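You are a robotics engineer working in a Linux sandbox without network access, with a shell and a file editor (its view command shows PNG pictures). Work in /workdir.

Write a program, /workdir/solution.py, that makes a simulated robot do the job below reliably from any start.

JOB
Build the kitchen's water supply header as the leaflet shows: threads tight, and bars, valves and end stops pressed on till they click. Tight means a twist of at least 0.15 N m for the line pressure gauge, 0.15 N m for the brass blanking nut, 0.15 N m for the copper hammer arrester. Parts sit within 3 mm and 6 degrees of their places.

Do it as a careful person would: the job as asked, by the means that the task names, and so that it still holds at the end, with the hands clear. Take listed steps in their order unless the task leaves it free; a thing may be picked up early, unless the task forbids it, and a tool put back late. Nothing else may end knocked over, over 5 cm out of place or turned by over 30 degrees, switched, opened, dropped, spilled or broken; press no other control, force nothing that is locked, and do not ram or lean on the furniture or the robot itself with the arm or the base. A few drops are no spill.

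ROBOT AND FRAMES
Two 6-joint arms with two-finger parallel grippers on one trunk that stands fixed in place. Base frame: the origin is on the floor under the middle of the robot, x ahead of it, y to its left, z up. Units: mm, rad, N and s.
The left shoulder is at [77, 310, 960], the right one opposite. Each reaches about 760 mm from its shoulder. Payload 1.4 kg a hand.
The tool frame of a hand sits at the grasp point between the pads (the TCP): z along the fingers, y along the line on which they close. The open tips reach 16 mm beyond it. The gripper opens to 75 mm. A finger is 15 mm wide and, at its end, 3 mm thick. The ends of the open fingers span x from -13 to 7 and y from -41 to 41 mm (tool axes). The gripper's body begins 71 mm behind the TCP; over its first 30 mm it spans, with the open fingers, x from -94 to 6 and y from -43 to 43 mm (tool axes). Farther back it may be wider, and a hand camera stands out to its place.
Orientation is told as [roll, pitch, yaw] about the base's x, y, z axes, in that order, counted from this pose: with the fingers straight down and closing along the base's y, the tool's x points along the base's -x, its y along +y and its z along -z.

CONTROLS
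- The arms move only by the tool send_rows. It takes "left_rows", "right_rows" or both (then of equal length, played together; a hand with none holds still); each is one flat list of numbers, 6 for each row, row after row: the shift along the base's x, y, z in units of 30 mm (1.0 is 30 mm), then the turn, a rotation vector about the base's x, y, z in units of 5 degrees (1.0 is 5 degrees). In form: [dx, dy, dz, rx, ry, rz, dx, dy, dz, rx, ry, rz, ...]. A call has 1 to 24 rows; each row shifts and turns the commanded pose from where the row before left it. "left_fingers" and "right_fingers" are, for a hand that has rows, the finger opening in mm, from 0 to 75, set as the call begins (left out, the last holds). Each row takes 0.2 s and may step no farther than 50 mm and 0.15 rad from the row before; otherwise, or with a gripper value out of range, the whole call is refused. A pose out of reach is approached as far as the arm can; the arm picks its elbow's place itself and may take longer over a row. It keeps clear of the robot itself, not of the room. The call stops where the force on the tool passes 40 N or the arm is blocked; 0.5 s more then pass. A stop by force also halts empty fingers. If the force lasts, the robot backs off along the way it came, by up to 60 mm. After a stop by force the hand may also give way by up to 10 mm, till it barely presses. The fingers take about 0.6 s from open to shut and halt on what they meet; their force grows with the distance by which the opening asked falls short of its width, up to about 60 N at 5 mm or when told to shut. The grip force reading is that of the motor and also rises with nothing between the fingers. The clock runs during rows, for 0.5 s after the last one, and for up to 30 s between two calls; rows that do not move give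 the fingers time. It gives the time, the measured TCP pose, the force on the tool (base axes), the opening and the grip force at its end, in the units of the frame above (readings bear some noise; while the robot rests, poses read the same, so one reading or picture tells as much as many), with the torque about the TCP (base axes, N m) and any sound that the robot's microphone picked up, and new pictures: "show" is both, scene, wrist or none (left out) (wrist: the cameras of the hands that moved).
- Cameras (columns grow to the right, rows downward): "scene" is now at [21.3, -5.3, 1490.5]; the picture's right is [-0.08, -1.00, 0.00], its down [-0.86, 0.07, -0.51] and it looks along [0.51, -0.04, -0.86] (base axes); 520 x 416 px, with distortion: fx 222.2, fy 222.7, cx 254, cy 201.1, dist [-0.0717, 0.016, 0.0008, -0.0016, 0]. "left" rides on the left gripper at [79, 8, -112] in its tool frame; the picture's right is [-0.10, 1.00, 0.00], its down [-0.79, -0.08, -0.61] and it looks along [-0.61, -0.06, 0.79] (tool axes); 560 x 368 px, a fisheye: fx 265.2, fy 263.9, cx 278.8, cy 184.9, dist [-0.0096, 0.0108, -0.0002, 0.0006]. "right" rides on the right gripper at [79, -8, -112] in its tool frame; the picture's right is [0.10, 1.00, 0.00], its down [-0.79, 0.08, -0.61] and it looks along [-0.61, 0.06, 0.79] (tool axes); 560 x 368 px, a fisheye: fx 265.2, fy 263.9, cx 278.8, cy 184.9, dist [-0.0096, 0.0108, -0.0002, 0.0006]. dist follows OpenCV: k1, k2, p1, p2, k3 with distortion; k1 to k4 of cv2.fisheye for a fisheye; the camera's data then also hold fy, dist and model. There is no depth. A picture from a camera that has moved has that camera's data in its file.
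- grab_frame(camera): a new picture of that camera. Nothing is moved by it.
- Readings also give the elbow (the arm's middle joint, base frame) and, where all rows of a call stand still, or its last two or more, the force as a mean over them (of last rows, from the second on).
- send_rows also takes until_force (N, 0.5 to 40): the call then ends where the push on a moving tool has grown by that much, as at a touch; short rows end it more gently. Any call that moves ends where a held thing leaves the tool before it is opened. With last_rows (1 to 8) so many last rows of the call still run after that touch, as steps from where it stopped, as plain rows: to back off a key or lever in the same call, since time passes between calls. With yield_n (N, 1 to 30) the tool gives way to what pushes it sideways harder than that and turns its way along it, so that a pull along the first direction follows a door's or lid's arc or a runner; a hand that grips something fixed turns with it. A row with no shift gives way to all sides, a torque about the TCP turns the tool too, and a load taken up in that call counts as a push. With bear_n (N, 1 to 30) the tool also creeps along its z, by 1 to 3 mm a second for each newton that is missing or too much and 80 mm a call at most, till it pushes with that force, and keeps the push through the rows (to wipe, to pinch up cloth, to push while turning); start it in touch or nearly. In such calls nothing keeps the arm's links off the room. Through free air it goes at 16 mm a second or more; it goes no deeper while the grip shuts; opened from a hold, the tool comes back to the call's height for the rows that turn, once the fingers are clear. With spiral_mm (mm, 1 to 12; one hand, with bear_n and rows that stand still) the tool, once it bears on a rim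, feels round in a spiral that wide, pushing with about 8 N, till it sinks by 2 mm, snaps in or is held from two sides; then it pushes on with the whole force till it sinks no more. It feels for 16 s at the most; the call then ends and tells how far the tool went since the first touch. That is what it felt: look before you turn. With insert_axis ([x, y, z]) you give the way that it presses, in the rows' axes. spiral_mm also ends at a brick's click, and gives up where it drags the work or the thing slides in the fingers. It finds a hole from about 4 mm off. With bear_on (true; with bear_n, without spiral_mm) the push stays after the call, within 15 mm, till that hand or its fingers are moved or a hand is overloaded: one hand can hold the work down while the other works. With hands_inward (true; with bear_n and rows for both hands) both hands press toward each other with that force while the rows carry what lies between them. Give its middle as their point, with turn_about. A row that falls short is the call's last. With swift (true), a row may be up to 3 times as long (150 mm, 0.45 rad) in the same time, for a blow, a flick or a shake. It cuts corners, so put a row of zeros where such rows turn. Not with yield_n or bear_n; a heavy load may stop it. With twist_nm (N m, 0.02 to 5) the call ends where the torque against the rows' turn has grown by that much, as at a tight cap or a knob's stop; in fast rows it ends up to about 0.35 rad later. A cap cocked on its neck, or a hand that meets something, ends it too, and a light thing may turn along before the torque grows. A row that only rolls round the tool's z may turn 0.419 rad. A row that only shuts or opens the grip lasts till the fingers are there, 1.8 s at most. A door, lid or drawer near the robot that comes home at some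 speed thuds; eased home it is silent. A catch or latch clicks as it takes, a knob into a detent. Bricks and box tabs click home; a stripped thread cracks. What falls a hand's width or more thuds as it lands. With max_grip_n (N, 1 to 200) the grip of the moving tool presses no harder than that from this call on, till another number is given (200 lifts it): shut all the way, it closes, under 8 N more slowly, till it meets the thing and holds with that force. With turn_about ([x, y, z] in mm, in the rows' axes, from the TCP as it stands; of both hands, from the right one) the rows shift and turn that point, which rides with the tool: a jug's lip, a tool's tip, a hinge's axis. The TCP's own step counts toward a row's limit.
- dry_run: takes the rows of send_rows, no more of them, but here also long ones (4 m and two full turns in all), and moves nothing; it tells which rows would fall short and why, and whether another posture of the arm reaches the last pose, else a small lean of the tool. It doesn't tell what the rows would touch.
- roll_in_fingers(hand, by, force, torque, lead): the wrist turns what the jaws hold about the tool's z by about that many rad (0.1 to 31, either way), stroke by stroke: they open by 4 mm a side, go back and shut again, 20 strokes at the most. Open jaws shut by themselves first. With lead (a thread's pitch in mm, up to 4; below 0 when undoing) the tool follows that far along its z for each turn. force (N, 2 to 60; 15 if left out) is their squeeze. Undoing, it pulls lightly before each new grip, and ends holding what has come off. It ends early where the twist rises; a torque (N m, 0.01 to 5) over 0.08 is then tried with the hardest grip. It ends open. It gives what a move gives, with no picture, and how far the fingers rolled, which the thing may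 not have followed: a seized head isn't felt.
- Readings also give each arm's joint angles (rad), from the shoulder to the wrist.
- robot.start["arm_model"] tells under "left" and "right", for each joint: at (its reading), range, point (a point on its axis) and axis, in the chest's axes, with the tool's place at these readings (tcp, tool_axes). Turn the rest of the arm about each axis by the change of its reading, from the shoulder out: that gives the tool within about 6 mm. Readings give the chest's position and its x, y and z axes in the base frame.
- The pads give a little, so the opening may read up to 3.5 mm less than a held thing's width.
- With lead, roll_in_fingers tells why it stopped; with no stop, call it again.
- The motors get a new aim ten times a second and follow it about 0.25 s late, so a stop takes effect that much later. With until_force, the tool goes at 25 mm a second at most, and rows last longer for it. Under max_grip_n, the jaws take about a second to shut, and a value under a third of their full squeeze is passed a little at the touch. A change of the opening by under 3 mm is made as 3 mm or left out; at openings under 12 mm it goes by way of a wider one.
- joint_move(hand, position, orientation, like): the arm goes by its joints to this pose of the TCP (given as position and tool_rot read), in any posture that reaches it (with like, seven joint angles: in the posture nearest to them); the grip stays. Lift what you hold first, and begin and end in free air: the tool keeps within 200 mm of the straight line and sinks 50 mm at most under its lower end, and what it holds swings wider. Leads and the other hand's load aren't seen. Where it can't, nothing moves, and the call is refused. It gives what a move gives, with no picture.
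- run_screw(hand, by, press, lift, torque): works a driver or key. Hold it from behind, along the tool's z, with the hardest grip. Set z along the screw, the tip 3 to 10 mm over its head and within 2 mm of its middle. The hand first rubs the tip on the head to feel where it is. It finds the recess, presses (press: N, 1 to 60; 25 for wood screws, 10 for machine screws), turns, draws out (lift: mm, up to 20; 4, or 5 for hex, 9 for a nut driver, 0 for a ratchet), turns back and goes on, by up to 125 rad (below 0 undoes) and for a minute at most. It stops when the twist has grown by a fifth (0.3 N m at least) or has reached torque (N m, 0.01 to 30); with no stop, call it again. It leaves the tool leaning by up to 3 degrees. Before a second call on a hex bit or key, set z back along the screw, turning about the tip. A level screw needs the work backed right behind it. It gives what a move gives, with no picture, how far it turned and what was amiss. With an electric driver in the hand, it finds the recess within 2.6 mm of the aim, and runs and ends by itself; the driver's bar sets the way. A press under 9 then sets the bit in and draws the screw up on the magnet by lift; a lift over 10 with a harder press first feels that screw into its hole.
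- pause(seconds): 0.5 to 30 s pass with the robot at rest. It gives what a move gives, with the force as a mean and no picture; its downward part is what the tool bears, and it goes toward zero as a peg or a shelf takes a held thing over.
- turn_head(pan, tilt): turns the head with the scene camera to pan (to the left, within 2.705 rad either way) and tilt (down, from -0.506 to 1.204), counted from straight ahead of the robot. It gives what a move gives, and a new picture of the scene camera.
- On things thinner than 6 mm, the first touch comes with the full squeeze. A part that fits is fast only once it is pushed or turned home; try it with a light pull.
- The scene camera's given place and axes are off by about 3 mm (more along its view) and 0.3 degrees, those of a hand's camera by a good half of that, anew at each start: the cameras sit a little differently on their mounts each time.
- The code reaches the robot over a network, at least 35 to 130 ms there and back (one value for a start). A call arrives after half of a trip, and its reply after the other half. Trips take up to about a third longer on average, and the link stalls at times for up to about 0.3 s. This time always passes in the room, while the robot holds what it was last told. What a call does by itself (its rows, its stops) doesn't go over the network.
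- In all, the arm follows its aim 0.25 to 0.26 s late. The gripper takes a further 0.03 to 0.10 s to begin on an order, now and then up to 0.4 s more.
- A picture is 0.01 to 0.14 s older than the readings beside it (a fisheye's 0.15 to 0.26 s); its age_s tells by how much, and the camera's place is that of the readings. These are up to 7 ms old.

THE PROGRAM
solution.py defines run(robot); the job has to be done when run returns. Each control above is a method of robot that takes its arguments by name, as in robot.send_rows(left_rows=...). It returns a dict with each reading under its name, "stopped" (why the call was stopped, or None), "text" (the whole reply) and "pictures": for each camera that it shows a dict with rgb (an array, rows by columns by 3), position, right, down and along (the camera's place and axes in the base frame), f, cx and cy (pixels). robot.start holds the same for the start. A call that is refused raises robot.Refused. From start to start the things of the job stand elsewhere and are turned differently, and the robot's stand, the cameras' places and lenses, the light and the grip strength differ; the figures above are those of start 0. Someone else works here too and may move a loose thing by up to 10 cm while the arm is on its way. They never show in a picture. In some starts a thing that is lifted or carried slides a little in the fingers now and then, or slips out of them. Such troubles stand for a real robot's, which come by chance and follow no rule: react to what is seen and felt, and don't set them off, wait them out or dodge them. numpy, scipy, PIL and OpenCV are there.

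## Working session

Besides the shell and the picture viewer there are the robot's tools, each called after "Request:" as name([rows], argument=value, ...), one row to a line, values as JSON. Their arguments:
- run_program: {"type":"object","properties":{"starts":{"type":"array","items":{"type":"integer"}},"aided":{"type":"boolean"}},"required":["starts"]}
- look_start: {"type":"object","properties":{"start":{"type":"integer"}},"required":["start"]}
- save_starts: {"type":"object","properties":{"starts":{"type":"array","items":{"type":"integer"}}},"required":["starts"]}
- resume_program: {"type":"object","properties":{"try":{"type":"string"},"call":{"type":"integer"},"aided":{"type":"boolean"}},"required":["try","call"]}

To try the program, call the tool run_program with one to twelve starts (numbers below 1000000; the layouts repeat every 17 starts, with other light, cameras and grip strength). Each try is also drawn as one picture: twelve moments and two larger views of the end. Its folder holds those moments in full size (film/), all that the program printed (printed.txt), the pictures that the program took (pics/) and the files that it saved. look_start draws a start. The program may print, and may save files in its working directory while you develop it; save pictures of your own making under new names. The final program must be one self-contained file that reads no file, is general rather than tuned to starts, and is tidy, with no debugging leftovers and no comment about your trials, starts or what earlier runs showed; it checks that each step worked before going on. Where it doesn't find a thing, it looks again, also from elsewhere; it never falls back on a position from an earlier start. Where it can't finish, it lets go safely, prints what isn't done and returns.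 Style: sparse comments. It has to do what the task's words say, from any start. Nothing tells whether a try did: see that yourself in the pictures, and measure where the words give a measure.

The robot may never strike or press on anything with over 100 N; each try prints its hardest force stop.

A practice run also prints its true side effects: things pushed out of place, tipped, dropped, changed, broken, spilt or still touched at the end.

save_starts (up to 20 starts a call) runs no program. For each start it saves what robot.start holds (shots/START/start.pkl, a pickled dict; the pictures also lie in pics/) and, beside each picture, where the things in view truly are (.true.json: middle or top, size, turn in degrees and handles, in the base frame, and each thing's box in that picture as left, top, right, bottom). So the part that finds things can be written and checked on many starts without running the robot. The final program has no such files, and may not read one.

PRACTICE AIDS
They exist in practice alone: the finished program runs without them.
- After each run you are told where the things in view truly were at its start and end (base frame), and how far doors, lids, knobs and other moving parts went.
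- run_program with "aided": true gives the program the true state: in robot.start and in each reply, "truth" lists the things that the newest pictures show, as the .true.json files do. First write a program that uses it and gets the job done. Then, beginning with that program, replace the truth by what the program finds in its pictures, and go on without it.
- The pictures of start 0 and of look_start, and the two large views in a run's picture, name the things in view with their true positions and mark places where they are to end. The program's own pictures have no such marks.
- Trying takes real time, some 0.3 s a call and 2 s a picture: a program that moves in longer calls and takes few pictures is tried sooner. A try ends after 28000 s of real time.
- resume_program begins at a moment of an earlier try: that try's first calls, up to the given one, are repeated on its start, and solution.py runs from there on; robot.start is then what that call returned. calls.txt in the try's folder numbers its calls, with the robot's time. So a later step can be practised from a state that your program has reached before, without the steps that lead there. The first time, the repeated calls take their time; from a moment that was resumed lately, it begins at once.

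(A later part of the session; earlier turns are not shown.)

```bash
cd /workdir; cat src/f_work.py
```

```text
# ---------------------------------------------------------------- handling

# How far over its seat a part first meets its mate, and below what height it has surely slipped in.
MATES = dict(bar=(21, 17), valve=(18, 14.8), pipe=(21, 15.5), stop=(18.6, 13.5),
             nut=(11.4, 9.9), gauge=(11.4, 9.9), arrester=(11.4, 9.9))
PITCH = 1.5
LEANING = [spread(0.2, [1.5, 1.5, 1]), spread([0.7, 0.7, 0.3], [4, 4, 1])]


class Lost(Trouble):
    """A thing isn't where it was thought to be."""

    def __init__(self, thing, how):
        super().__init__(f"the {thing.name} {how}")
        self.thing = thing


def orbit(T, centre, angle, step=8):
    count = int(abs(angle) / DEG / step + 0.99)
    return [upright(centre, a) @ pose(-centre) @ T for a in np.linspace(0, angle, count + 1)[1:]]


def downward(forces):
    return -np.outer(forces, np.eye(6)[2])


def offsets(thing, seat):
    """Where a part's foot, or both ends of a bar, lie from the seat."""
    points = np.outer((-120, 120) if thing.kind == "bar" else 0, EX)
    return apply(inverse(seat) @ thing.T, points) - points


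def height_over(thing, seat):
    return offsets(thing, seat)[:, 2].max()


def mated(thing, seat):
    play = dict(bar=6, stop=10).get(thing.kind, 4)
    return (stands(thing.T) and norm(offsets(thing, seat)[:, :2], axis=1).max() < play
            and height_over(thing, seat) < MATES[thing.kind][1])


def is_tight(twists):
    """Whether these twists beyond the free run, in N m, end well over what is asked."""
    return any(len(twists) >= count and np.mean(twists[-count:]) > least and twists[-1] > least
               for count, least in ((1, 0.4), (3, 0.27), (6, 0.19)))


def resting_doubts(thing):
    if thing.kind == "bar":
        return [spread([1, 1, 0.3], 0.3), spread([4, 4, 2], 2)]
    if abs(thing.T[2, 2]) > 0.95:
        return [spread([1, 1, 0.2], [0.3, 0.3, 2]), spread([4, 4, 1], [3, 3, 15])]
    arm = lever(-thing.T[:3, :3] @ thing.shape.middle)
    return [arm @ doubt @ arm.T for doubt in (spread([1, 1, 0.3], 2), spread([4, 4, 2], 8))]


def grip_doubt(arm, thing, slide, pivot, across):
    """A thing in the fingers may slide along the pads and pivot between them, but hardly move across them."""
    M = lever(thing.p - apply(arm.T, PINCH)) @ both(arm.T[:3, :3])
    return M @ spread([slide, across, slide], [across, pivot, across]) @ M.T


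class Hands(Rig):
    def __init__(self, robot):
        super().__init__(robot)
        self.known_grasps, self.unknown_ends, self.taken_from = {}, set(), None

    @property
    def board(self):
        return self.world.things[0]

    def go_home(self, arm):
        if norm(arm.T[:3, 3] - arm.home[:3, 3]) > 30:
            arm.go(arm.home, self.relief())

    def clear_for(self, arm):
        self.go_home(self.left if arm is self.right else self.right)

    def spot(self, shot, thing, doubts):
        """Tells if a shot shows a thing within one of these doubts about its pose, and learns from it."""
        frame, fits = thing.frame, []
        for level, doubt in enumerate(doubts):
            thing.frame = frame
            self.rehome(thing, thing.holder, doubt)
            found = self.world.match([shot], [thing], (6, 3, 1.5) if level else (3, 1.5))
            fits.append((quality(found) - 0.05 * level, thing.frame, found))
            if quality(found) > 0.58:
                break
        _, thing.frame, found = max(fits, key=lambda fit: fit[0])
        if quality(found) > 0.38:
            self.world.accept(found)
        else:
            thing.frame = frame
        self.trace("spot", thing, [round(100 * quality(fit[2])) for fit in fits])
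        return quality(found) > 0.38

    def look(self, arm, doubts):
        """Takes a picture of the things that are in doubt and of what stands around. Tells if it shows the first."""
        shot, world = self.shoot(arm), self.world
        seen = [self.spot(shot, thing, levels) for thing, levels in doubts.items()]
        near = [t for t in world.things if t not in doubts and norm(t.p - arm.T[:3, 3]) < 200 + t.shape.reach]
        world.accept([s for s in world.match([shot], near) if s.held > 0.4 * s.count])
        self.settle()
        self.shown(shot, list(doubts))
        return seen[0]

    def grasps(self, thing):
        key = thing.name, stands(thing.T)
        if key not in self.known_grasps:
            self.known_grasps[key] = Grasps(thing, key[1])
        return self.known_grasps[key]

    def plan(self, thing, goal, toll=2):
        starts = [thing.T]
        if not stands(thing.T) and (thing in self.unknown_ends):
            starts.append(end_over_end(thing, thing.T))
        return first_leg(self.arms, thing, starts, self.grasps(thing), goal, self.board, self.relief([thing]), toll)

    def swap_ends(self, thing):
        self.attach(thing, thing, end_over_end(thing, thing.T), spread(0.1, 0.1))

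    def opening(self, arm, thing, poses):
        """The finger gap that leaves the most room around a thing."""
        relief, width = self.relief([thing]), span(thing, inverse(thing.T) @ poses[0])
        spares = np.array([7, 10, 14, 18, 24, 30][:6 if stands(thing.T) else 4])
        fingers = [hand_points(width + spare, arm.sign)[:FINGER_POINTS] for spare in spares]
        room = np.minimum(spares / 2, [relief.clearance(np.array(poses), points).min() + 2 for points in fingers])
        return min(75, width + spares[np.argmax(room + spares / 100)])

    def reach(self, arm, thing, grasp, gap):
        """Brings the open fingers around a thing, if a look from above it finds it in place."""
        self.clear_for(arm)
        relief, tool = self.relief(), thing.T @ grasp
        top = apply(thing.T, thing.shape.corners)[:, 2].max() - apply(tool, PINCH)[2]
        above = max(25, min(top + 30, arm.rise(tool, relief, arm.skin(gap))))
        arm.go(shifted(tool, EZ * above), relief, gap)
        if not self.look(arm, {thing: resting_doubts(thing)}):
            raise Lost(thing, "isn't where it was")
        if stands(thing.T) and thing.kind not in ("bar", "valve"):
            grasp = upright(0, heading((inverse(thing.T) @ tool)[:3, 1]) - heading(grasp[:3, 1])) @ grasp
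        aside = (thing.T @ grasp)[:3, 3] - tool[:3, 3]
        tool = thing.T @ grasp
        arm.follow([shifted(tool, EZ * above)] * int(norm(aside) > 3) + [tool], mm=12, rest=1, free=True)
        arm.creep(tool, 1.4, point=PINCH)

    def take(self, arm, thing, grasp):
        self.reach(arm, thing, grasp, self.opening(arm, thing, [thing.T @ grasp]))
        arm.set_fingers(0)
        self.taken_from = thing.T
        doubt = grip_doubt(arm, thing, 0.3, 0.5, 1.2) if stands(thing.T) else grip_doubt(arm, thing, 1, 2, 2)
        self.rehome(thing, arm, doubt + spread(0.01, [0.01, 0.01, 1.5]))
        self.check_grip(arm)

    def check_grip(self, arm):
        thing = arm.load
        if arm.gap < min(WIDTHS[thing.kind], span(thing, inverse(thing.frame.value))) - 7:
            self.rehome(thing, None, spread(1, 1))
            raise Lost(thing, "isn't in the fingers")

    def check_load(self, arm, mate=None):
        self.check_grip(arm)
        thing = arm.load
        doubts = {thing: [grip_doubt(arm, thing, *level) for level in ((0.4, 0.5, 0.2), (5, 3, 0.7), (12, 12, 3))]}
        if mate and mate.kind == "pipe":
            doubts[mate] = LEANING
        if not self.look(arm, doubts):
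            raise Trouble(f"the {thing.name} can't be made out in the fingers")

    def release(self, arm, T):
        """Takes the force off the held thing, lets go of it and rises clear."""
        thing = arm.load
        arm.push(T, [0, 0, -WEIGHTS[thing.kind]], 2 + int(abs(arm.wrench[2]) / 5))
        gap = self.opening(arm, thing, [T])
        self.rehome(thing, None, spread(0.7, 1))
        arm.wrench = np.zeros(6)
        arm.set_fingers(gap)
        self.withdraw(arm, T)

    def withdraw(self, arm, T):
        arm.follow([shifted(T, EZ * max(25, arm.rise(T, self.relief(), arm.skin())))], mm=12, rest=1, free=True)

    @staticmethod
    def holding(arm, T, height=0.0, aside=0.0):
        """The tool's pose that puts the held thing at this pose, or over it."""
        return shifted(T, EZ * height + aside) @ inverse(arm.load.frame.value)

    def leeway(self, arm, tools):
        """The lesser of the joints' ease and of the room around the hand, at each of these poses."""
        return np.minimum(arm.ease(tools), self.relief().clearance(tools, hand_points(arm.gap + 7, arm.sign)))

    def set_down(self, arm, T):
        thing = arm.load
        arm.go(self.holding(arm, T, 14), self.relief())
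        self.check_load(arm)
        if self.leeway(arm, self.holding(arm, T, 3)) < 0:
            raise Trouble(f"the {thing.name} sits badly in the fingers")
        self.land(arm, T)

    def land(self, arm, T):
        thing = arm.load
        arm.follow([self.holding(arm, T, 4)], mm=4, free=True)
        arm.play_path([self.holding(arm, T, h) for h in (2, 0, -1, -1)], downward([0, 0, 1, 2]))
        self.release(arm, self.holding(arm, T))
        T = shifted(T, (apply(thing.T, thing.shape.middle) - apply(T, thing.shape.middle)) * [1, 1, 0])
        self.attach(thing, self.board, T, spread([1.2, 1.2, 0.4], [0.2, 0.2, 2]))
        if not self.look(arm, {thing: resting_doubts(thing)}):
            raise Lost(thing, "didn't stay where it was put")

    def put_away(self, arm):
        """Sets the held thing down wherever the present grip allows."""
        thing = arm.load
        choices = rests(thing, self.board, self.relief(), True) + [(self.taken_from, np.where(YAWS > 0, np.inf, 20))]
        poses = np.array([T @ SPINS for T, _ in choices]).reshape(-1, 4, 4)
        tools = poses @ inverse(thing.frame.value)
        costs = np.ravel([extra for _, extra in choices]) + 30 / np.maximum(self.leeway(arm, tools), 0.01) + tools[:, 2, 2]
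        arm.go(self.holding(arm, poses[costs.argmin()], 14), self.relief())
        self.land(arm, poses[costs.argmin()])

    def descend(self, arm, T):
        """Comes straight down to where the held thing should meet its mate, and bears on it lightly."""
        arm.follow([shifted(T, EZ * 4)], mm=4, free=True)
        arm.creep(shifted(T, EZ * 4), point=arm.load.frame.value[:3, 3])
        if arm.load.kind == "bar":
            depths, forces = (-1.5, 1, 3, 5, 8, 10), (0, 0, 0.5, 1, 1, 1)
        else:
            depths, forces = (-1.5, 1, 1, 1, 1, 1), (0, 0, 1, 2.5, 4, 4)
        arm.play_path([shifted(T, -EZ * depth) for depth in depths], downward(forces), rest=1)

    def lower(self, arm, place, mate):
        """Brings the held thing down on its mate, trying around the aim till it slips in."""
        thing = arm.load
        lip, hover = MATES[thing.kind][0], 20 if thing.kind == "stop" else 11
        arm.go(self.holding(arm, place(), lip + hover), self.relief())
        for attempt in range(12):
            self.check_load(arm, mate)
            if self.leeway(arm, self.holding(arm, place(), 3)) < 0:
                raise Trouble(f"the {thing.name} sits badly in the fingers")
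            sight = unit(thing.p - arm.stance.carry(arm.mount)[0][:3, 3])
            aside = rot(EZ * heading(sight)) @ (RING[9 * attempt % 20] * [2, 1, 0]) * np.clip(0.3 * (attempt - 1), 0, 1.8)
            if mate.kind == "pipe":
                aside += (apply(mate.T, 2 * mate.shape.middle) - place()[:3, 3]) * [1, 1, 0]
            T = self.holding(arm, place(), lip, aside)
            self.descend(arm, T)
            self.trace("lower", thing, attempt, aside, difference(thing.T, place()))
            self.check_load(arm)
            self.trace("lower", thing, attempt, aside, difference(thing.T, place()))
            if mated(thing, place()):
                return
            # A picture tells the distance of a held thing poorly; the height at which it met the rim tells it better.
            error = lip + 0.4 - height_over(thing, place())
            if thing.kind != "bar" and 0.8 < abs(error) < 6:
                shift = 0.7 * error * sight / min(sight[2], -0.4)
                thing.frame.value = shifted(thing.frame.value, shift @ arm.T[:3, :3])
            arm.push(T, [0, 0, 0], 2)
            arm.follow([shifted(T, EZ * hover)], mm=6, free=True, rest=1)
        raise Trouble(f"the {thing.name} doesn't go in")

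    def press(self, arm, place):
        """Pushes the held thing home, harder and harder till it clicks; a pipe only has to reach its stop."""
        thing, loose = arm.load, False
        if thing.kind == "bar" and thing not in self.clicked:
            arm.follow([self.holding(arm, place(), 8)], mm=4, free=True)
            self.check_load(arm)
            arm.creep(self.holding(arm, place(), 7), 1.0, point=thing.frame.value[:3, 3])
        T = self.holding(arm, place())
        try:
            for force in (4, 9, 14, 19, 24, 28, 32):
                path = blend(arm.T, T, 3) + [T] * 2 if force == 4 else [T] * 3
                forces = np.linspace(-arm.wrench[2], force, len(path) + 1)[1:] if force > 4 else (1, 1, 1, 2.5, 4)
                arm.play_path(path, downward(forces), rest=1)
                self.trace("press", thing, force, arm.force, difference(thing.T, place()))
                loose |= force == 9 and thing.kind == "valve" and height_over(thing, place()) < 2.5
                if thing in self.clicked or thing.kind == "pipe" and force >= 9 or loose and force >= 19:
                    break
        except Stopped as stop:
            print(f"pressing the {thing.name}: {stop}")
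        self.check_grip(arm)
        self.release(arm, T)

    def catch_thread(self, arm, place):
        """Gives the held part a first turn while bearing on it."""
        path = np.array(orbit(self.holding(arm, place(), height_over(arm.load, place())), place()[:3, 3], -60 * DEG, 6))
        path = path[:max(2, np.cumprod(self.leeway(arm, path) > 1.5).sum())]
        arm.play_path(path, downward([4] * len(path)))
        self.check_load(arm)
        self.release(arm, path[-1])

    def best_stroke(self, thing, seat):
        grasps, relief, choices = self.grasps(thing), self.relief([thing]), []
        for arm in self.arms:
            costs = grasps.base + np.maximum(*(grasps.around(arm, upright(p), relief) for p in (thing.p, seat[:3, 3])))
            for steps in (3, 4, 6, 9, 12):
                stroke = over_stroke(costs, steps)
                choices.append((stroke.min() + 20 / steps, arm, grasps.poses[best(stroke)], YAWS[steps]))
        return min(choices, key=lambda choice: choice[0])[1:]

    def stroke(self, arm, start, centre, angle, twists, free_twist):
        """Grips and turns clockwise, noting the twist. Once the free twist is given, it goes in short pieces and ends where it is tight."""
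        arm.set_fingers(0)
        path = orbit(start, centre, -angle, 8 if free_twist is None else 4)
        for piece in [[start] + path] if free_twist is None else [path[i:i + 2] for i in range(0, len(path), 2)]:
            arm.play_path(piece, downward([3] * len(piece)))
            twists.append(arm.torque[2] + cross(arm.T[:3, 3] - centre, arm.force)[2] / 1000)
            self.trace("turn", arm, difference(arm.T, piece[-1]), arm.torque[2] * 10, twists[-1] * 10, arm.force, arm.gap)
            if free_twist is not None and is_tight(np.array(twists) - free_twist):
                return piece[-1], True
        return path[-1], False

    def screw(self, thing, place):
        """Turns a part that has caught its thread, stroke by stroke, till it is tight twice in a row."""
        arm, grasp, angle = self.best_stroke(thing, place())
        height = height_over(thing, place())
        start = pose(place()[:3, 3] + EZ * height) @ grasp
        gap = self.opening(arm, thing, orbit(start, place()[:3, 3], -angle))
        self.trace("stroke", thing, arm.side, apply(grasp, PINCH), angle / DEG, gap)
        self.reach(arm, thing, inverse(thing.T) @ start, gap)
        free, last, lowest, idle, was_tight = [0.08], [], np.inf, 0, False
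        for count in itertools.count(1):
            centre = place()[:3, 3]
            start = pose(centre + EZ * max(height, 0)) @ grasp
            arm.creep(start, 3, point=PINCH)
            if height < 1:
                end, tight = self.stroke(arm, start, centre, angle, last, min(np.median(free), 0.15))
            else:
                end, tight = self.stroke(arm, start, centre, angle, free, None)
            turned = wrap(heading(start[:3, 1]) - heading(end[:3, 1]))
            arm.push(end, [0, 0, 0], 1, fingers=gap)
            arm.play_path([end] + orbit(end, centre, turned), rest=1, free=True)
            height, idle = height - PITCH * turned / (2 * np.pi), idle + turned
            thing.frame.value = upright([*thing.p[:2], centre[2] + height], heading(thing.T[:3, 0]) - turned)
            if count % 4 == 0 or height < 1.5:
                doubts = [spread([0.3, 0.3, 1], [1, 1, 15]), spread(2, [3, 3, 20])]
                if not self.look(arm, {thing: doubts}) or not mated(thing, place()):
                    raise Lost(thing, "has left its thread")
                height = height_over(thing, place())
                if height < lowest - 0.5:
                    lowest, idle = height, 0
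            self.trace("screw", thing, count, height, int(tight), idle / DEG, np.median(free) * 10)
            if tight and was_tight or idle > 3.2 * np.pi:
                break
            was_tight = tight
        self.withdraw(arm, start)
        if height > 1.2:
            raise Trouble(f"the {thing.name} doesn't run down its thread")
```

```bash
cd /workdir; cat src/g_find.py src/h_job.py
```

```text
# ---------------------------------------------------------------- finding

GRID = np.stack(np.meshgrid(np.arange(250, 790, 5.0), np.arange(-680, 681, 5.0), [0], indexing="ij"), -1).reshape(-1, 3)
FLATS = ("board", "tray")
HEAD_VIEWS = ((0, 0.95), (0.3, 1.1), (-0.3, 0.85))
BOARD_VIEWS = ((-60, 90, 172, -30, 12), (10, 60, 142, -55, 42), (30, 70, 122, 5, 42), (-20, 10, 102, -25, 30), (-170, 130, 122, -45, 5))
TRAY_VIEWS = ((40, -10, 150, -30, 35), (30, 30, 150, 30, 30), (-70, 20, 150, 0, 5), (-140, -40, 130, 25, 0), (-110, 90, 130, -30, 5))
SLOTS = list(zip(np.linspace(-112, 112, 5), ("red", "blue", "blue", "red", "blue")))
TRAY_SEATS = (
    [("bar", "red", upright([10, 70, 0.5])), ("arrester", "", upright([84.3, -2, 0.4]))]
    + [("stop", "", upright([x, -72, 0.4])) for x, _ in SLOTS],
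    [("bar", "blue", upright([10.3, -70.3, 0.6]))]
    + [("valve", colour, upright([x + 0.4, 2, 0.4], -np.pi / 2)) for x, colour in SLOTS]
    + [("pipe", colour, upright([x, 68, 0])) for x, colour in SLOTS])


def attitudes(thing):
    """The ways in which a thing may rest, with its first mark over the origin."""
    yaws = np.arange(-12, 13, 4) * DEG if thing.kind in FLATS else YAWS if thing.kind == "bar" else [0]
    turns = [rot(EZ * yaw) for yaw in yaws]
    if thing.kind == "bar":
        turns += [turn @ rot(EX * side * np.pi / 2) for turn in turns for side in (1, -1)]
    elif thing.kind not in FLATS:
        tips, yaws = ((66, 90), YAWS[::3]) if thing.kind == "gauge" else ((90,), YAWS[:18:3])
        turns += [rot(EZ * yaw) @ rot(EY * tip * DEG) @ rot(EZ * np.pi / 2) for yaw in yaws for tip in tips]
        turns += [rot(EX * np.pi)] * (thing.kind == "gauge")
    return [pose([*-(R @ thing.shape.marks[0][1])[:2], -(thing.shape.corners @ R[2]).min()], R) for R in turns]


def variants(thing, T):
    """The poses that fill about the same room as this one."""
    spins = dict(valve=YAWS[::3], nut=YAWS[:6:3], gauge=YAWS[:6:3], arrester=YAWS[:6:3]).get(thing.kind, [0])
    one_way = thing.kind in ("valve", "gauge", "bar") or thing.kind == "arrester" and stands(T)
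    return [end @ upright(0, spin) for end in ([T] if one_way else [T, end_over_end(thing, T)]) for spin in spins]


class Colours:
    """What a shot shows of each paint, outside of the things that are known."""

    def __init__(self, shot, world):
        self.shot, self.view, self.maps = shot, inverse(shot.camera()[0]), {}
        self.open = np.ones(shot.rgb.shape[:2], np.uint8)
        for _, shape, T in world.scenery(shot):
            for corners, (_, paint, *_) in zip(shape.parts, shape.solids):
                X = apply(T, (corners[:, None] + corners).reshape(-1, 3) / 2 if len(corners) == 8 else corners)
                if paint not in (PAINT["wood"], PAINT["green"]) and (X[:, 2] > 5).any():
                    cv2.fillConvexPoly(self.open, cv2.convexHull(np.round(shot.lens.project(X[X[:, 2] > 5])).astype(np.int32)), 0)
        self.open = cv2.erode(self.open, np.ones((3, 3), np.uint8))
        self.tints = cv2.GaussianBlur(colour_features(shot.rgb), (0, 0), 1.5 if shot.arm else 0.6)
        seen, rows, columns = self.pixels(GRID[::7] + EZ * BENCH_HEIGHT)
        around = self.tints[rows[seen], columns[seen]]
        around = around[norm(around - TINTS[PAINT["bench"]], axis=1) < 0.3]
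        self.bench = np.median(np.vstack([around, TINTS[PAINT["bench"]]]), 0)

    def pixels(self, points):
        X = apply(self.view, points)
        uv = self.shot.lens.project(X)
        seen = self.shot.shows(uv) & (X[..., 2] > 5)
        columns, rows = np.moveaxis(np.round(uv * seen[..., None]).astype(int), -1, 0)
        return seen & (self.open[rows, columns] > 0), rows, columns

    def likeness(self, paint, points):
        if paint not in self.maps:
            weights = np.float32([1, 1, 1 if paint in (PAINT["white"], PAINT["black"]) else 0.3])
            want, step = (TINTS[paint] - TINTS[PAINT["bench"]]) * weights, (self.tints - self.bench) * weights
            along = step @ unit(want)
            self.maps[paint] = (np.clip(2 * along / norm(want) - 0.3, 0, 1)
                                * np.clip(5 * along / (norm(step, axis=2) + 1e-6) - 3.6, 0, 1)).astype(np.float32)
        seen, rows, columns = self.pixels(points)
        return np.array([self.maps[paint][rows, columns] * seen, seen])


def colour_votes(thing, colours, floor):
    """Poses of a thing for which the shots show its paints, each with a score; the best first."""
    def score(marks, T, cells):
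        like, seen = sum(np.max([c.likeness(paint, cells + apply(T, point)) for paint in paints], 0)
                         for c in colours for paints, point in marks)
        return like / (seen + 0.5 * len(marks))

    marks, votes, likely = thing.shape.marks, [], {}
    halo = [(marks[0][0], point) for point in RING[::3] * (thing.shape.reach + 15)]
    for number, T in enumerate(attitudes(thing)):
        height = round(apply(T, marks[0][1])[2] / 4)
        if height not in likely:
            first = score(marks[:1], T, floor)
            likely[height] = floor[np.argsort(-first)[:min(1500, (first > 0.1).sum())]]
        cells = likely[height]
        scores = score(marks, T, cells) - score(halo, pose(apply(T, thing.shape.middle) * [1, 1, 0]), cells)
        votes += [(s, number, shifted(T, cell)) for s, cell in zip(scores, cells) if s > 0.12]
    return sorted(votes, key=lambda vote: -vote[0])


def candidates(thing, colours, floor):
    """The best poses of a thing by colour, spot by spot."""
    votes = colour_votes(thing, colours, floor)
    middles = np.reshape([apply(T, thing.shape.middle)[:2] for *_, T in votes], (-1, 2))
    left = np.ones(len(votes), bool)
    while left.any():
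        top = left.argmax()
        near = left & (norm(middles - middles[top], axis=1) < max(22, 0.7 * thing.shape.reach))
        left &= ~near
        poses = {}
        for i in np.flatnonzero(near):
            if votes[i][0] > 0.7 * votes[top][0]:
                poses.setdefault(votes[i][1], votes[i][2])
        yield apply(votes[top][2], thing.shape.middle), list(poses.values())


def merit(sightings):
    return sum(s.held - 0.3 * s.count for s in sightings)


def convincing(sightings):
    return [s for s in sightings if s.held > 0.35 * s.count]


def new_thing(kind, colour="", frame=None):
    return Thing(kind, colour, SHAPES[kind](colour) if colour else SHAPES[kind](), frame)


class Finder(Hands):
    def floor(self):
        """The grid of spots, each at the height of the bench, tray or board there."""
        x, y, _ = (GRID - self.board.p).T
        grid = GRID[(x > -255) & (x < np.where(abs(y) < 455, 150, 230)) & (abs(y) < 600)] + EZ * BENCH_HEIGHT
        for flat in (t for t in self.world.things if t.kind in FLATS):
            grid[(abs(apply(inverse(flat.T), grid)) < flat.shape.parts[0].max(0))[:, :2].all(1), 2] = flat.p[2]
        return grid

    def find_flat(self, shots, kind, shape, seats=()):
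        """Finds the board or a tray in the last overview; a tray comes with the parts that it should hold."""
        world, shot, fits = self.world, shots[-1], []
        spots = candidates(Thing(kind, "", shape), [Colours(shot, world)], GRID + EZ * BENCH_HEIGHT)
        for _, (T, *_) in itertools.islice(spots, 3):
            things = [Thing(kind, "", shape, world.add(Frame(T), spread([12, 12, 0.7], [0.05, 0.05, 3])))]
            for part, colour, seat in seats:
                link = things[0].frame, lever(T[:3, :3] @ seat[:3, 3])
                doubt = spread([0.8, 0.8, 0.3], [0.1, 0.1, 0.3 if part == "bar" else 15])
                things.append(new_thing(part, colour, world.add(Frame(T @ seat), doubt, [link])))
            fits.append((things, world.match([shot], things, (3, 1.5))))
        things, sightings = max(fits, key=lambda fit: merit(fit[1]), default=((), ()))
        self.trace("flat", things[0], [round(quality(f[1]) * 100) for f in fits])
        if quality(sightings) > 0.35:
            world.things += things
            world.accept(convincing(sightings))
        self.settle(shots)
        return quality(sightings) > 0.35

    def learn(self, shot, widths=()):
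        self.world.accept(convincing(self.world.match([shot], self.world.things, widths)))

    def review(self, shots):
        """Fits everything to all these shots anew, and drops the parts that they don't show."""
        world = self.world
        found = [s for shot in shots for s in world.match([shot], world.things)]
        for thing in world.things[:]:
            q = quality([s for s in found if s.thing is thing and s.shot.arm])
            self.trace("review", thing, round(q * 100))
            if thing.kind not in FLATS and q < 0.42:
                world.things.remove(thing)
        world.sightings = []
        world.accept([s for s in convincing(found) if s.thing in world.things])
        self.settle(shots)

    def survey(self):
        """Finds the board and the trays, and learns the arms' errors from close views of them."""
        for arm in self.arms:
            arm.follow([shifted(arm.T, EZ * max(0, 950 - arm.T[2, 3])), arm.home])
        flats = [("board", board_shape()), *(("tray", tray_shape(i), TRAY_SEATS[i]) for i in (0, 1))]
        shots = []
        for view in HEAD_VIEWS:
            if flats:
                shots.append(self.overview(*view))
            while flats and self.find_flat(shots, *flats[0]):
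                flats.pop(0)
        if flats:
            raise Trouble(f"a {flats[0][0]} is nowhere in sight")
        trays = [t for t in self.world.things if t.kind == "tray"]
        for arm in self.arms:
            tray = max(trays, key=lambda t: arm.sign * t.p[1])
            for middle, views in ((self.board.p, BOARD_VIEWS), (tray.p, TRAY_VIEWS)):
                for x, y, z, yaw, tilt in views:
                    poses = (tool_pose(middle + [x, arm.sign * y, z], arm.sign * yaw * DEG, t * DEG) for t in range(tilt, 66, 5))
                    for T in itertools.islice((T for T in poses if arm.ease(T) > 7), 1):
                        arm.follow([T], rest=1)
                        shots.append(self.shoot(arm))
                        self.learn(shots[-1], (6, 3, 1.5))
            arm.follow([arm.home])
        self.review(shots)
        return shots

    def viewpoints(self, point):
        """An arm, and two poses from which its camera has a close, free view of a point."""
        relief = self.relief()
        ways = np.array(list(itertools.product((0, 45, 90), np.arange(0, 51, 5) * DEG, YAWS)))
        poses = np.array([tool_pose(point, yaw, tilt) @ pose([-20, 0, -100 - 25 * tilt - extra]) for extra, tilt, yaw in ways])
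        choices = []
        for arm in self.arms:
            eyes = (poses @ arm.given_mount)[:, :3, 3]
            sight = point + (eyes - point)[:, None] * np.linspace(0.05, 0.8, 40)[:, None]
            costs = ways[:, 0] / 60 + ways[:, 1] ** 2 + 3 * (relief.over(sight)[..., 0] > sight[..., 2]).any(1)
            costs[(arm.ease(poses) < 3) | (relief.clearance(poses, arm.skin(75)) < 15)] = np.inf
            first = costs.argmin()
            again = costs + 3 * np.maximum(1 - norm(eyes - eyes[first], axis=1) / 150, 0)
            choices.append((costs.min() + again.min(), arm, poses[[first, again.argmin()]]))
        cost, arm, views = min(choices, key=lambda choice: choice[0])
        return arm, views if np.isfinite(cost) else []

    def close_shots(self, point, count=2):
        arm, views = self.viewpoints(point)
        shots = []
        for T in views[:count]:
            self.clear_for(arm)
            arm.go(T, self.relief(), 75)
            shots.append(self.shoot(arm))
            self.learn(shots[-1])
        return shots

    def fit(self, thing, poses, shots, widths):
        """Fits a thing's outline from each of these poses; gives the best pose, its frame and its sightings."""
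        fits = []
        for T in poses:
            if abs(T[2, 2]) > 0.99 and thing.kind != "bar":
                doubt = spread([3, 3, 0.7], [0.3, 0.3, 15])
            else:
                arm = lever(-T[:3, :3] @ thing.shape.middle)
                doubt = arm @ spread([4, 4, 3], 5 if thing.kind == "bar" else 12) @ arm.T
            thing.frame = self.world.add(Frame(T), doubt)
            found = self.world.match(shots, [thing], widths)
            fits.append((found[0].shot.camera()[0] @ found[0].T if found else T, thing.frame, found))
        return max(fits, key=lambda fit: merit(fit[2]))

    def make_out(self, thing, poses, shots):
        T, *_ = self.fit(thing, poses, shots, (3, 1.5))
        return self.fit(thing, variants(thing, T), shots, (1.5,))[1:]

    def take_in(self, thing, poses, shots):
        """Tells if these close shots show the thing at one of these poses, and takes it in if so."""
        thing.frame, found = self.make_out(thing, poses, shots)
        twin = dict(nut="stop", stop="nut").get(thing.kind)
        rival = self.make_out(new_thing(twin), poses, shots)[1] if twin and quality(found) > 0.43 else []
        self.trace("examine", thing, thing.p, thing.T[:3, 2], len(poses), round(quality(found) * 100), round(merit(found)), round(merit(rival)))
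        seen = quality(found) > 0.43 and merit(found) > max(merit(rival), 15)
        if seen:
            self.world.things.append(thing)
            self.world.accept(found)
        return seen

    def spots(self, thing, shots, point, radius, count):
        """The likeliest spots for a thing around a point, by the colours in these shots."""
        floor = self.floor()
        floor = floor[norm((floor - point)[:, :2], axis=1) < radius + thing.shape.reach]
        return list(itertools.islice(candidates(thing, [Colours(s, self.world) for s in shots], floor), count)) if shots else []

    def searches(self):
        """Sets of shots of the whole bench, each more thorough than the last."""
        for view in HEAD_VIEWS[:2]:
            for arm in self.arms:
                self.go_home(arm)
            yield [self.overview(*view)]
        for side, x in itertools.product((1, -1), (-160, 30)):
            yield [shot for y in (40, 200, 360, 500)
                   for shot in self.close_shots(np.array([self.board.p[0] + x, side * y, BENCH_HEIGHT + 20]), 1)]

    def find(self, thing, shots=()):
        """Looks for a thing: where it was last seen, around there or in these shots, and then everywhere."""
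        centre, radius, tried = self.board.p, np.inf, []
        if thing.frame:
            last = thing.T
            centre, radius = apply(last, thing.shape.middle), 130
            shots = self.close_shots(centre)
            if shots and self.take_in(thing, [last], shots):
                return self.settle()
        if thing.kind == "valve":
            self.unknown_ends.add(thing)
        for wide in itertools.chain([shots], self.searches()):
            for point, _ in self.spots(thing, wide, centre, radius, 3):
                if all(norm(point - other) > 20 for other in tried):
                    tried.append(point)
                    close = self.close_shots(point)
                    seen = any(self.take_in(thing, poses, close) for _, poses in self.spots(thing, close, point, 30, 2))
                    self.settle(shots)
                    if seen:
                        return
            radius = np.inf
        thing.frame = None
        raise Trouble(f"the {thing.name} can't be found")
# ---------------------------------------------------------------- the job

OUTLETS = (("red", 1), ("red", 0), ("blue", 1), ("blue", 2), ("blue", 0))
STEPS = ([("bar", "red", None), ("bar", "blue", None), ("nut", "red", 2), ("gauge", "blue", 3)]
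         + [("valve", *outlet) for outlet in OUTLETS] + [("arrester", "red", 3)]
         + [(kind, *outlet) for kind in ("pipe", "stop") for outlet in OUTLETS])
SEAT_OVER_VALVE = dict(pipe=37.0, stop=93.4)
DOUBTS_ON_MATE = dict(bar=spread([0.8, 0.8, 1], 0.4), valve=spread([0.4, 0.4, 1], [0.7, 0.7, 3]),
                      pipe=spread([0.3, 0.3, 0.4], [2, 2, 5]), stop=spread([2, 2, 0.7], [2, 2, 5]))


def part_for(step):
    kind, row, _ = step
    return kind, row if kind in ("bar", "valve", "pipe") else ""


def describe(step):
    kind, row, port = step
    return f"the {row} bar" if port is None else f"the {kind} at port {port + 1} of the {row} bar"


class Job(Finder):
    def __init__(self, robot):
        super().__init__(robot)
        self.parts, self.fitted = [], {}

    def take_stock(self):
        shots = self.survey()
        self.parts = [t for t in self.world.things if t.kind not in FLATS]
        missing = [part_for(step) for step in STEPS]
        for thing in self.parts:
            missing.remove((thing.kind, thing.colour))
        # Parts with colours of their own come first, so that their brass isn't taken for the nut or a stop.
        for part in sorted(missing, key=lambda part: ("bar", "arrester", "gauge", "valve", "pipe", "nut", "stop").index(part[0])):
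            self.parts.append(new_thing(*part))
            try:
                self.find(self.parts[-1], shots)
            except Trouble as trouble:
                self.recover(trouble)
        self.settle()

    def mate(self, step):
        kind, row, port = step
        if kind == "bar":
            return self.board
        return self.fitted[dict(pipe=("valve", row, port), stop=("pipe", row, port)).get(kind, ("bar", row, None))]

    def seat(self, step):
        kind, row, port = step
        if kind == "bar":
            return self.board.T @ upright([ROW if row == "red" else -ROW, 0, 8.4], -np.pi / 2)
        if kind in SEAT_OVER_VALVE:
            return upright(apply(self.fitted["valve", row, port].T, EZ * SEAT_OVER_VALVE[kind]))
        return self.mate(step).T @ upright([PORTS[port], 0, 27.8], -np.pi / 2)

    def in_place(self, thing, seat):
        off, turn = offsets(thing, seat), rotvec((inverse(seat) @ thing.T)[:3, :3])
        self.trace("check", thing, off, turn / DEG)
        if thing.kind == "pipe":
            return mated(thing, seat) and off[0, 2] < 3
        return (norm(off[:, :2], axis=1).max() < 2.7 and off[:, 2].max() < (2.8 if thing in self.clicked else 1.8)
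                and angle_between(thing.T[:3, 2], EZ) < 5.5 * DEG and (thing.kind == "stop" or abs(turn[2]) < 5 * DEG))

    def choose(self, step):
        """The loose part for this step that is the easiest to bring."""
        loose = [t for t in self.parts if (t.kind, t.colour) == part_for(step) and t not in self.fitted.values()]
        known = [t for t in loose if t in self.world.things]
        handy = [t for t in known if stands(t.T)] or known or loose[:1]
        return handy[0] if len(handy) == 1 else min(handy, key=lambda t: self.plan(t, self.seat(step)).cost)

    def fetch(self, thing, step):
        """Takes a part in a grip that suits its seat. Gives the arm, and the place as it is known at any time."""
        for toll in (2, 3, 4, 6, 8, 12, 16, 24):
            leg = self.plan(thing, self.seat(step), toll)
            self.trace("leg", thing, leg)
            if not np.isfinite(leg.cost):
                break
            if leg.start[:3, 2] @ thing.T[:3, 2] < 0:
                self.swap_ends(thing)
            spin = inverse(self.seat(step)) @ leg.end
            self.take(leg.arm, thing, leg.grasp)
            if leg.final:
                return leg.arm, lambda: self.seat(step) @ spin
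            self.set_down(leg.arm, leg.end)
        raise Trouble(f"there is no way to take the {thing.name}")

    def push_on(self, thing, step):
        started = mated(thing, self.seat(step))
        if not started:
            self.clicked.discard(thing)
        arm, place = self.fetch(thing, step)
        if not started:
            self.lower(arm, place, self.mate(step))
        self.press(arm, place)
        self.attach(thing, self.mate(step), place(), DOUBTS_ON_MATE[thing.kind])
        doubts = {thing: [spread(0.1, 0.1), spread([2, 2, 5], 1 if thing.kind == "bar" else 4)]}
        if thing.kind == "stop":
            doubts[self.mate(step)] = LEANING
        if not self.look(arm, doubts):
            raise Lost(thing, "didn't stay on")
        if not self.in_place(thing, self.seat(step)):
            raise Trouble(f"the {thing.name} isn't home")
        if thing.kind != "pipe" and thing not in self.clicked:
            # A valve looks alike at both ends, but the wrong one slides home without a click.
            if thing.kind == "valve":
                self.swap_ends(thing)
                self.unknown_ends.discard(thing)
            raise Trouble(f"the {thing.name} hasn't clicked")

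    def screw_on(self, thing, step):
        if not mated(thing, self.seat(step)):
            arm, place = self.fetch(thing, step)
            self.lower(arm, place, self.mate(step))
            self.catch_thread(arm, place)
        self.screw(thing, lambda: self.seat(step))

    def empty_hand(self, arm):
        if arm.load:
            arm.set_fingers(0)
            self.check_grip(arm)
            self.put_away(arm)
        elif arm.shut:
            self.let_go(arm)

    def let_go(self, arm):
        if arm.load:
            self.rehome(arm.load, None, spread(2, 3))
        arm.set_fingers(arm.gap + 10)
        self.withdraw(arm, arm.T)

    def recover(self, trouble, tries=3):
        """Gets both hands empty and clear."""
        print(trouble)
        if isinstance(trouble, Lost) and trouble.thing in self.world.things:
            self.world.things.remove(trouble.thing)
        try:
            for arm in self.arms:
                if tries:
                    self.empty_hand(arm)
                elif arm.shut:
                    self.let_go(arm)
        except Trouble as further:
            if tries:
                self.recover(further, tries - 1)

    def mount(self, step):
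        thing = self.choose(step)
        for _ in range(7):
            try:
                if thing not in self.world.things:
                    self.find(thing)
                (self.screw_on if thing.kind in THREADED else self.push_on)(thing, step)
                self.fitted[step] = thing
                return
            except Trouble as trouble:
                self.recover(trouble)
        raise Trouble(f"{describe(step)} won't go on")

    def build(self):
        if not self.parts:
            self.take_stock()
            self.trace("save", "stock")
        for step in STEPS:
            if step not in self.fitted:
                self.mount(step)
                self.trace("save", step)
        for arm in self.arms:
            self.go_home(arm)


def run(robot):
    job = Job(robot)
    try:
        job.build()
    except Trouble as trouble:
        print(trouble)
    left = [describe(step) for step in STEPS if step not in job.fitted]
    print("Not done: " + ", ".join(left) if left else "The header is built.")
```

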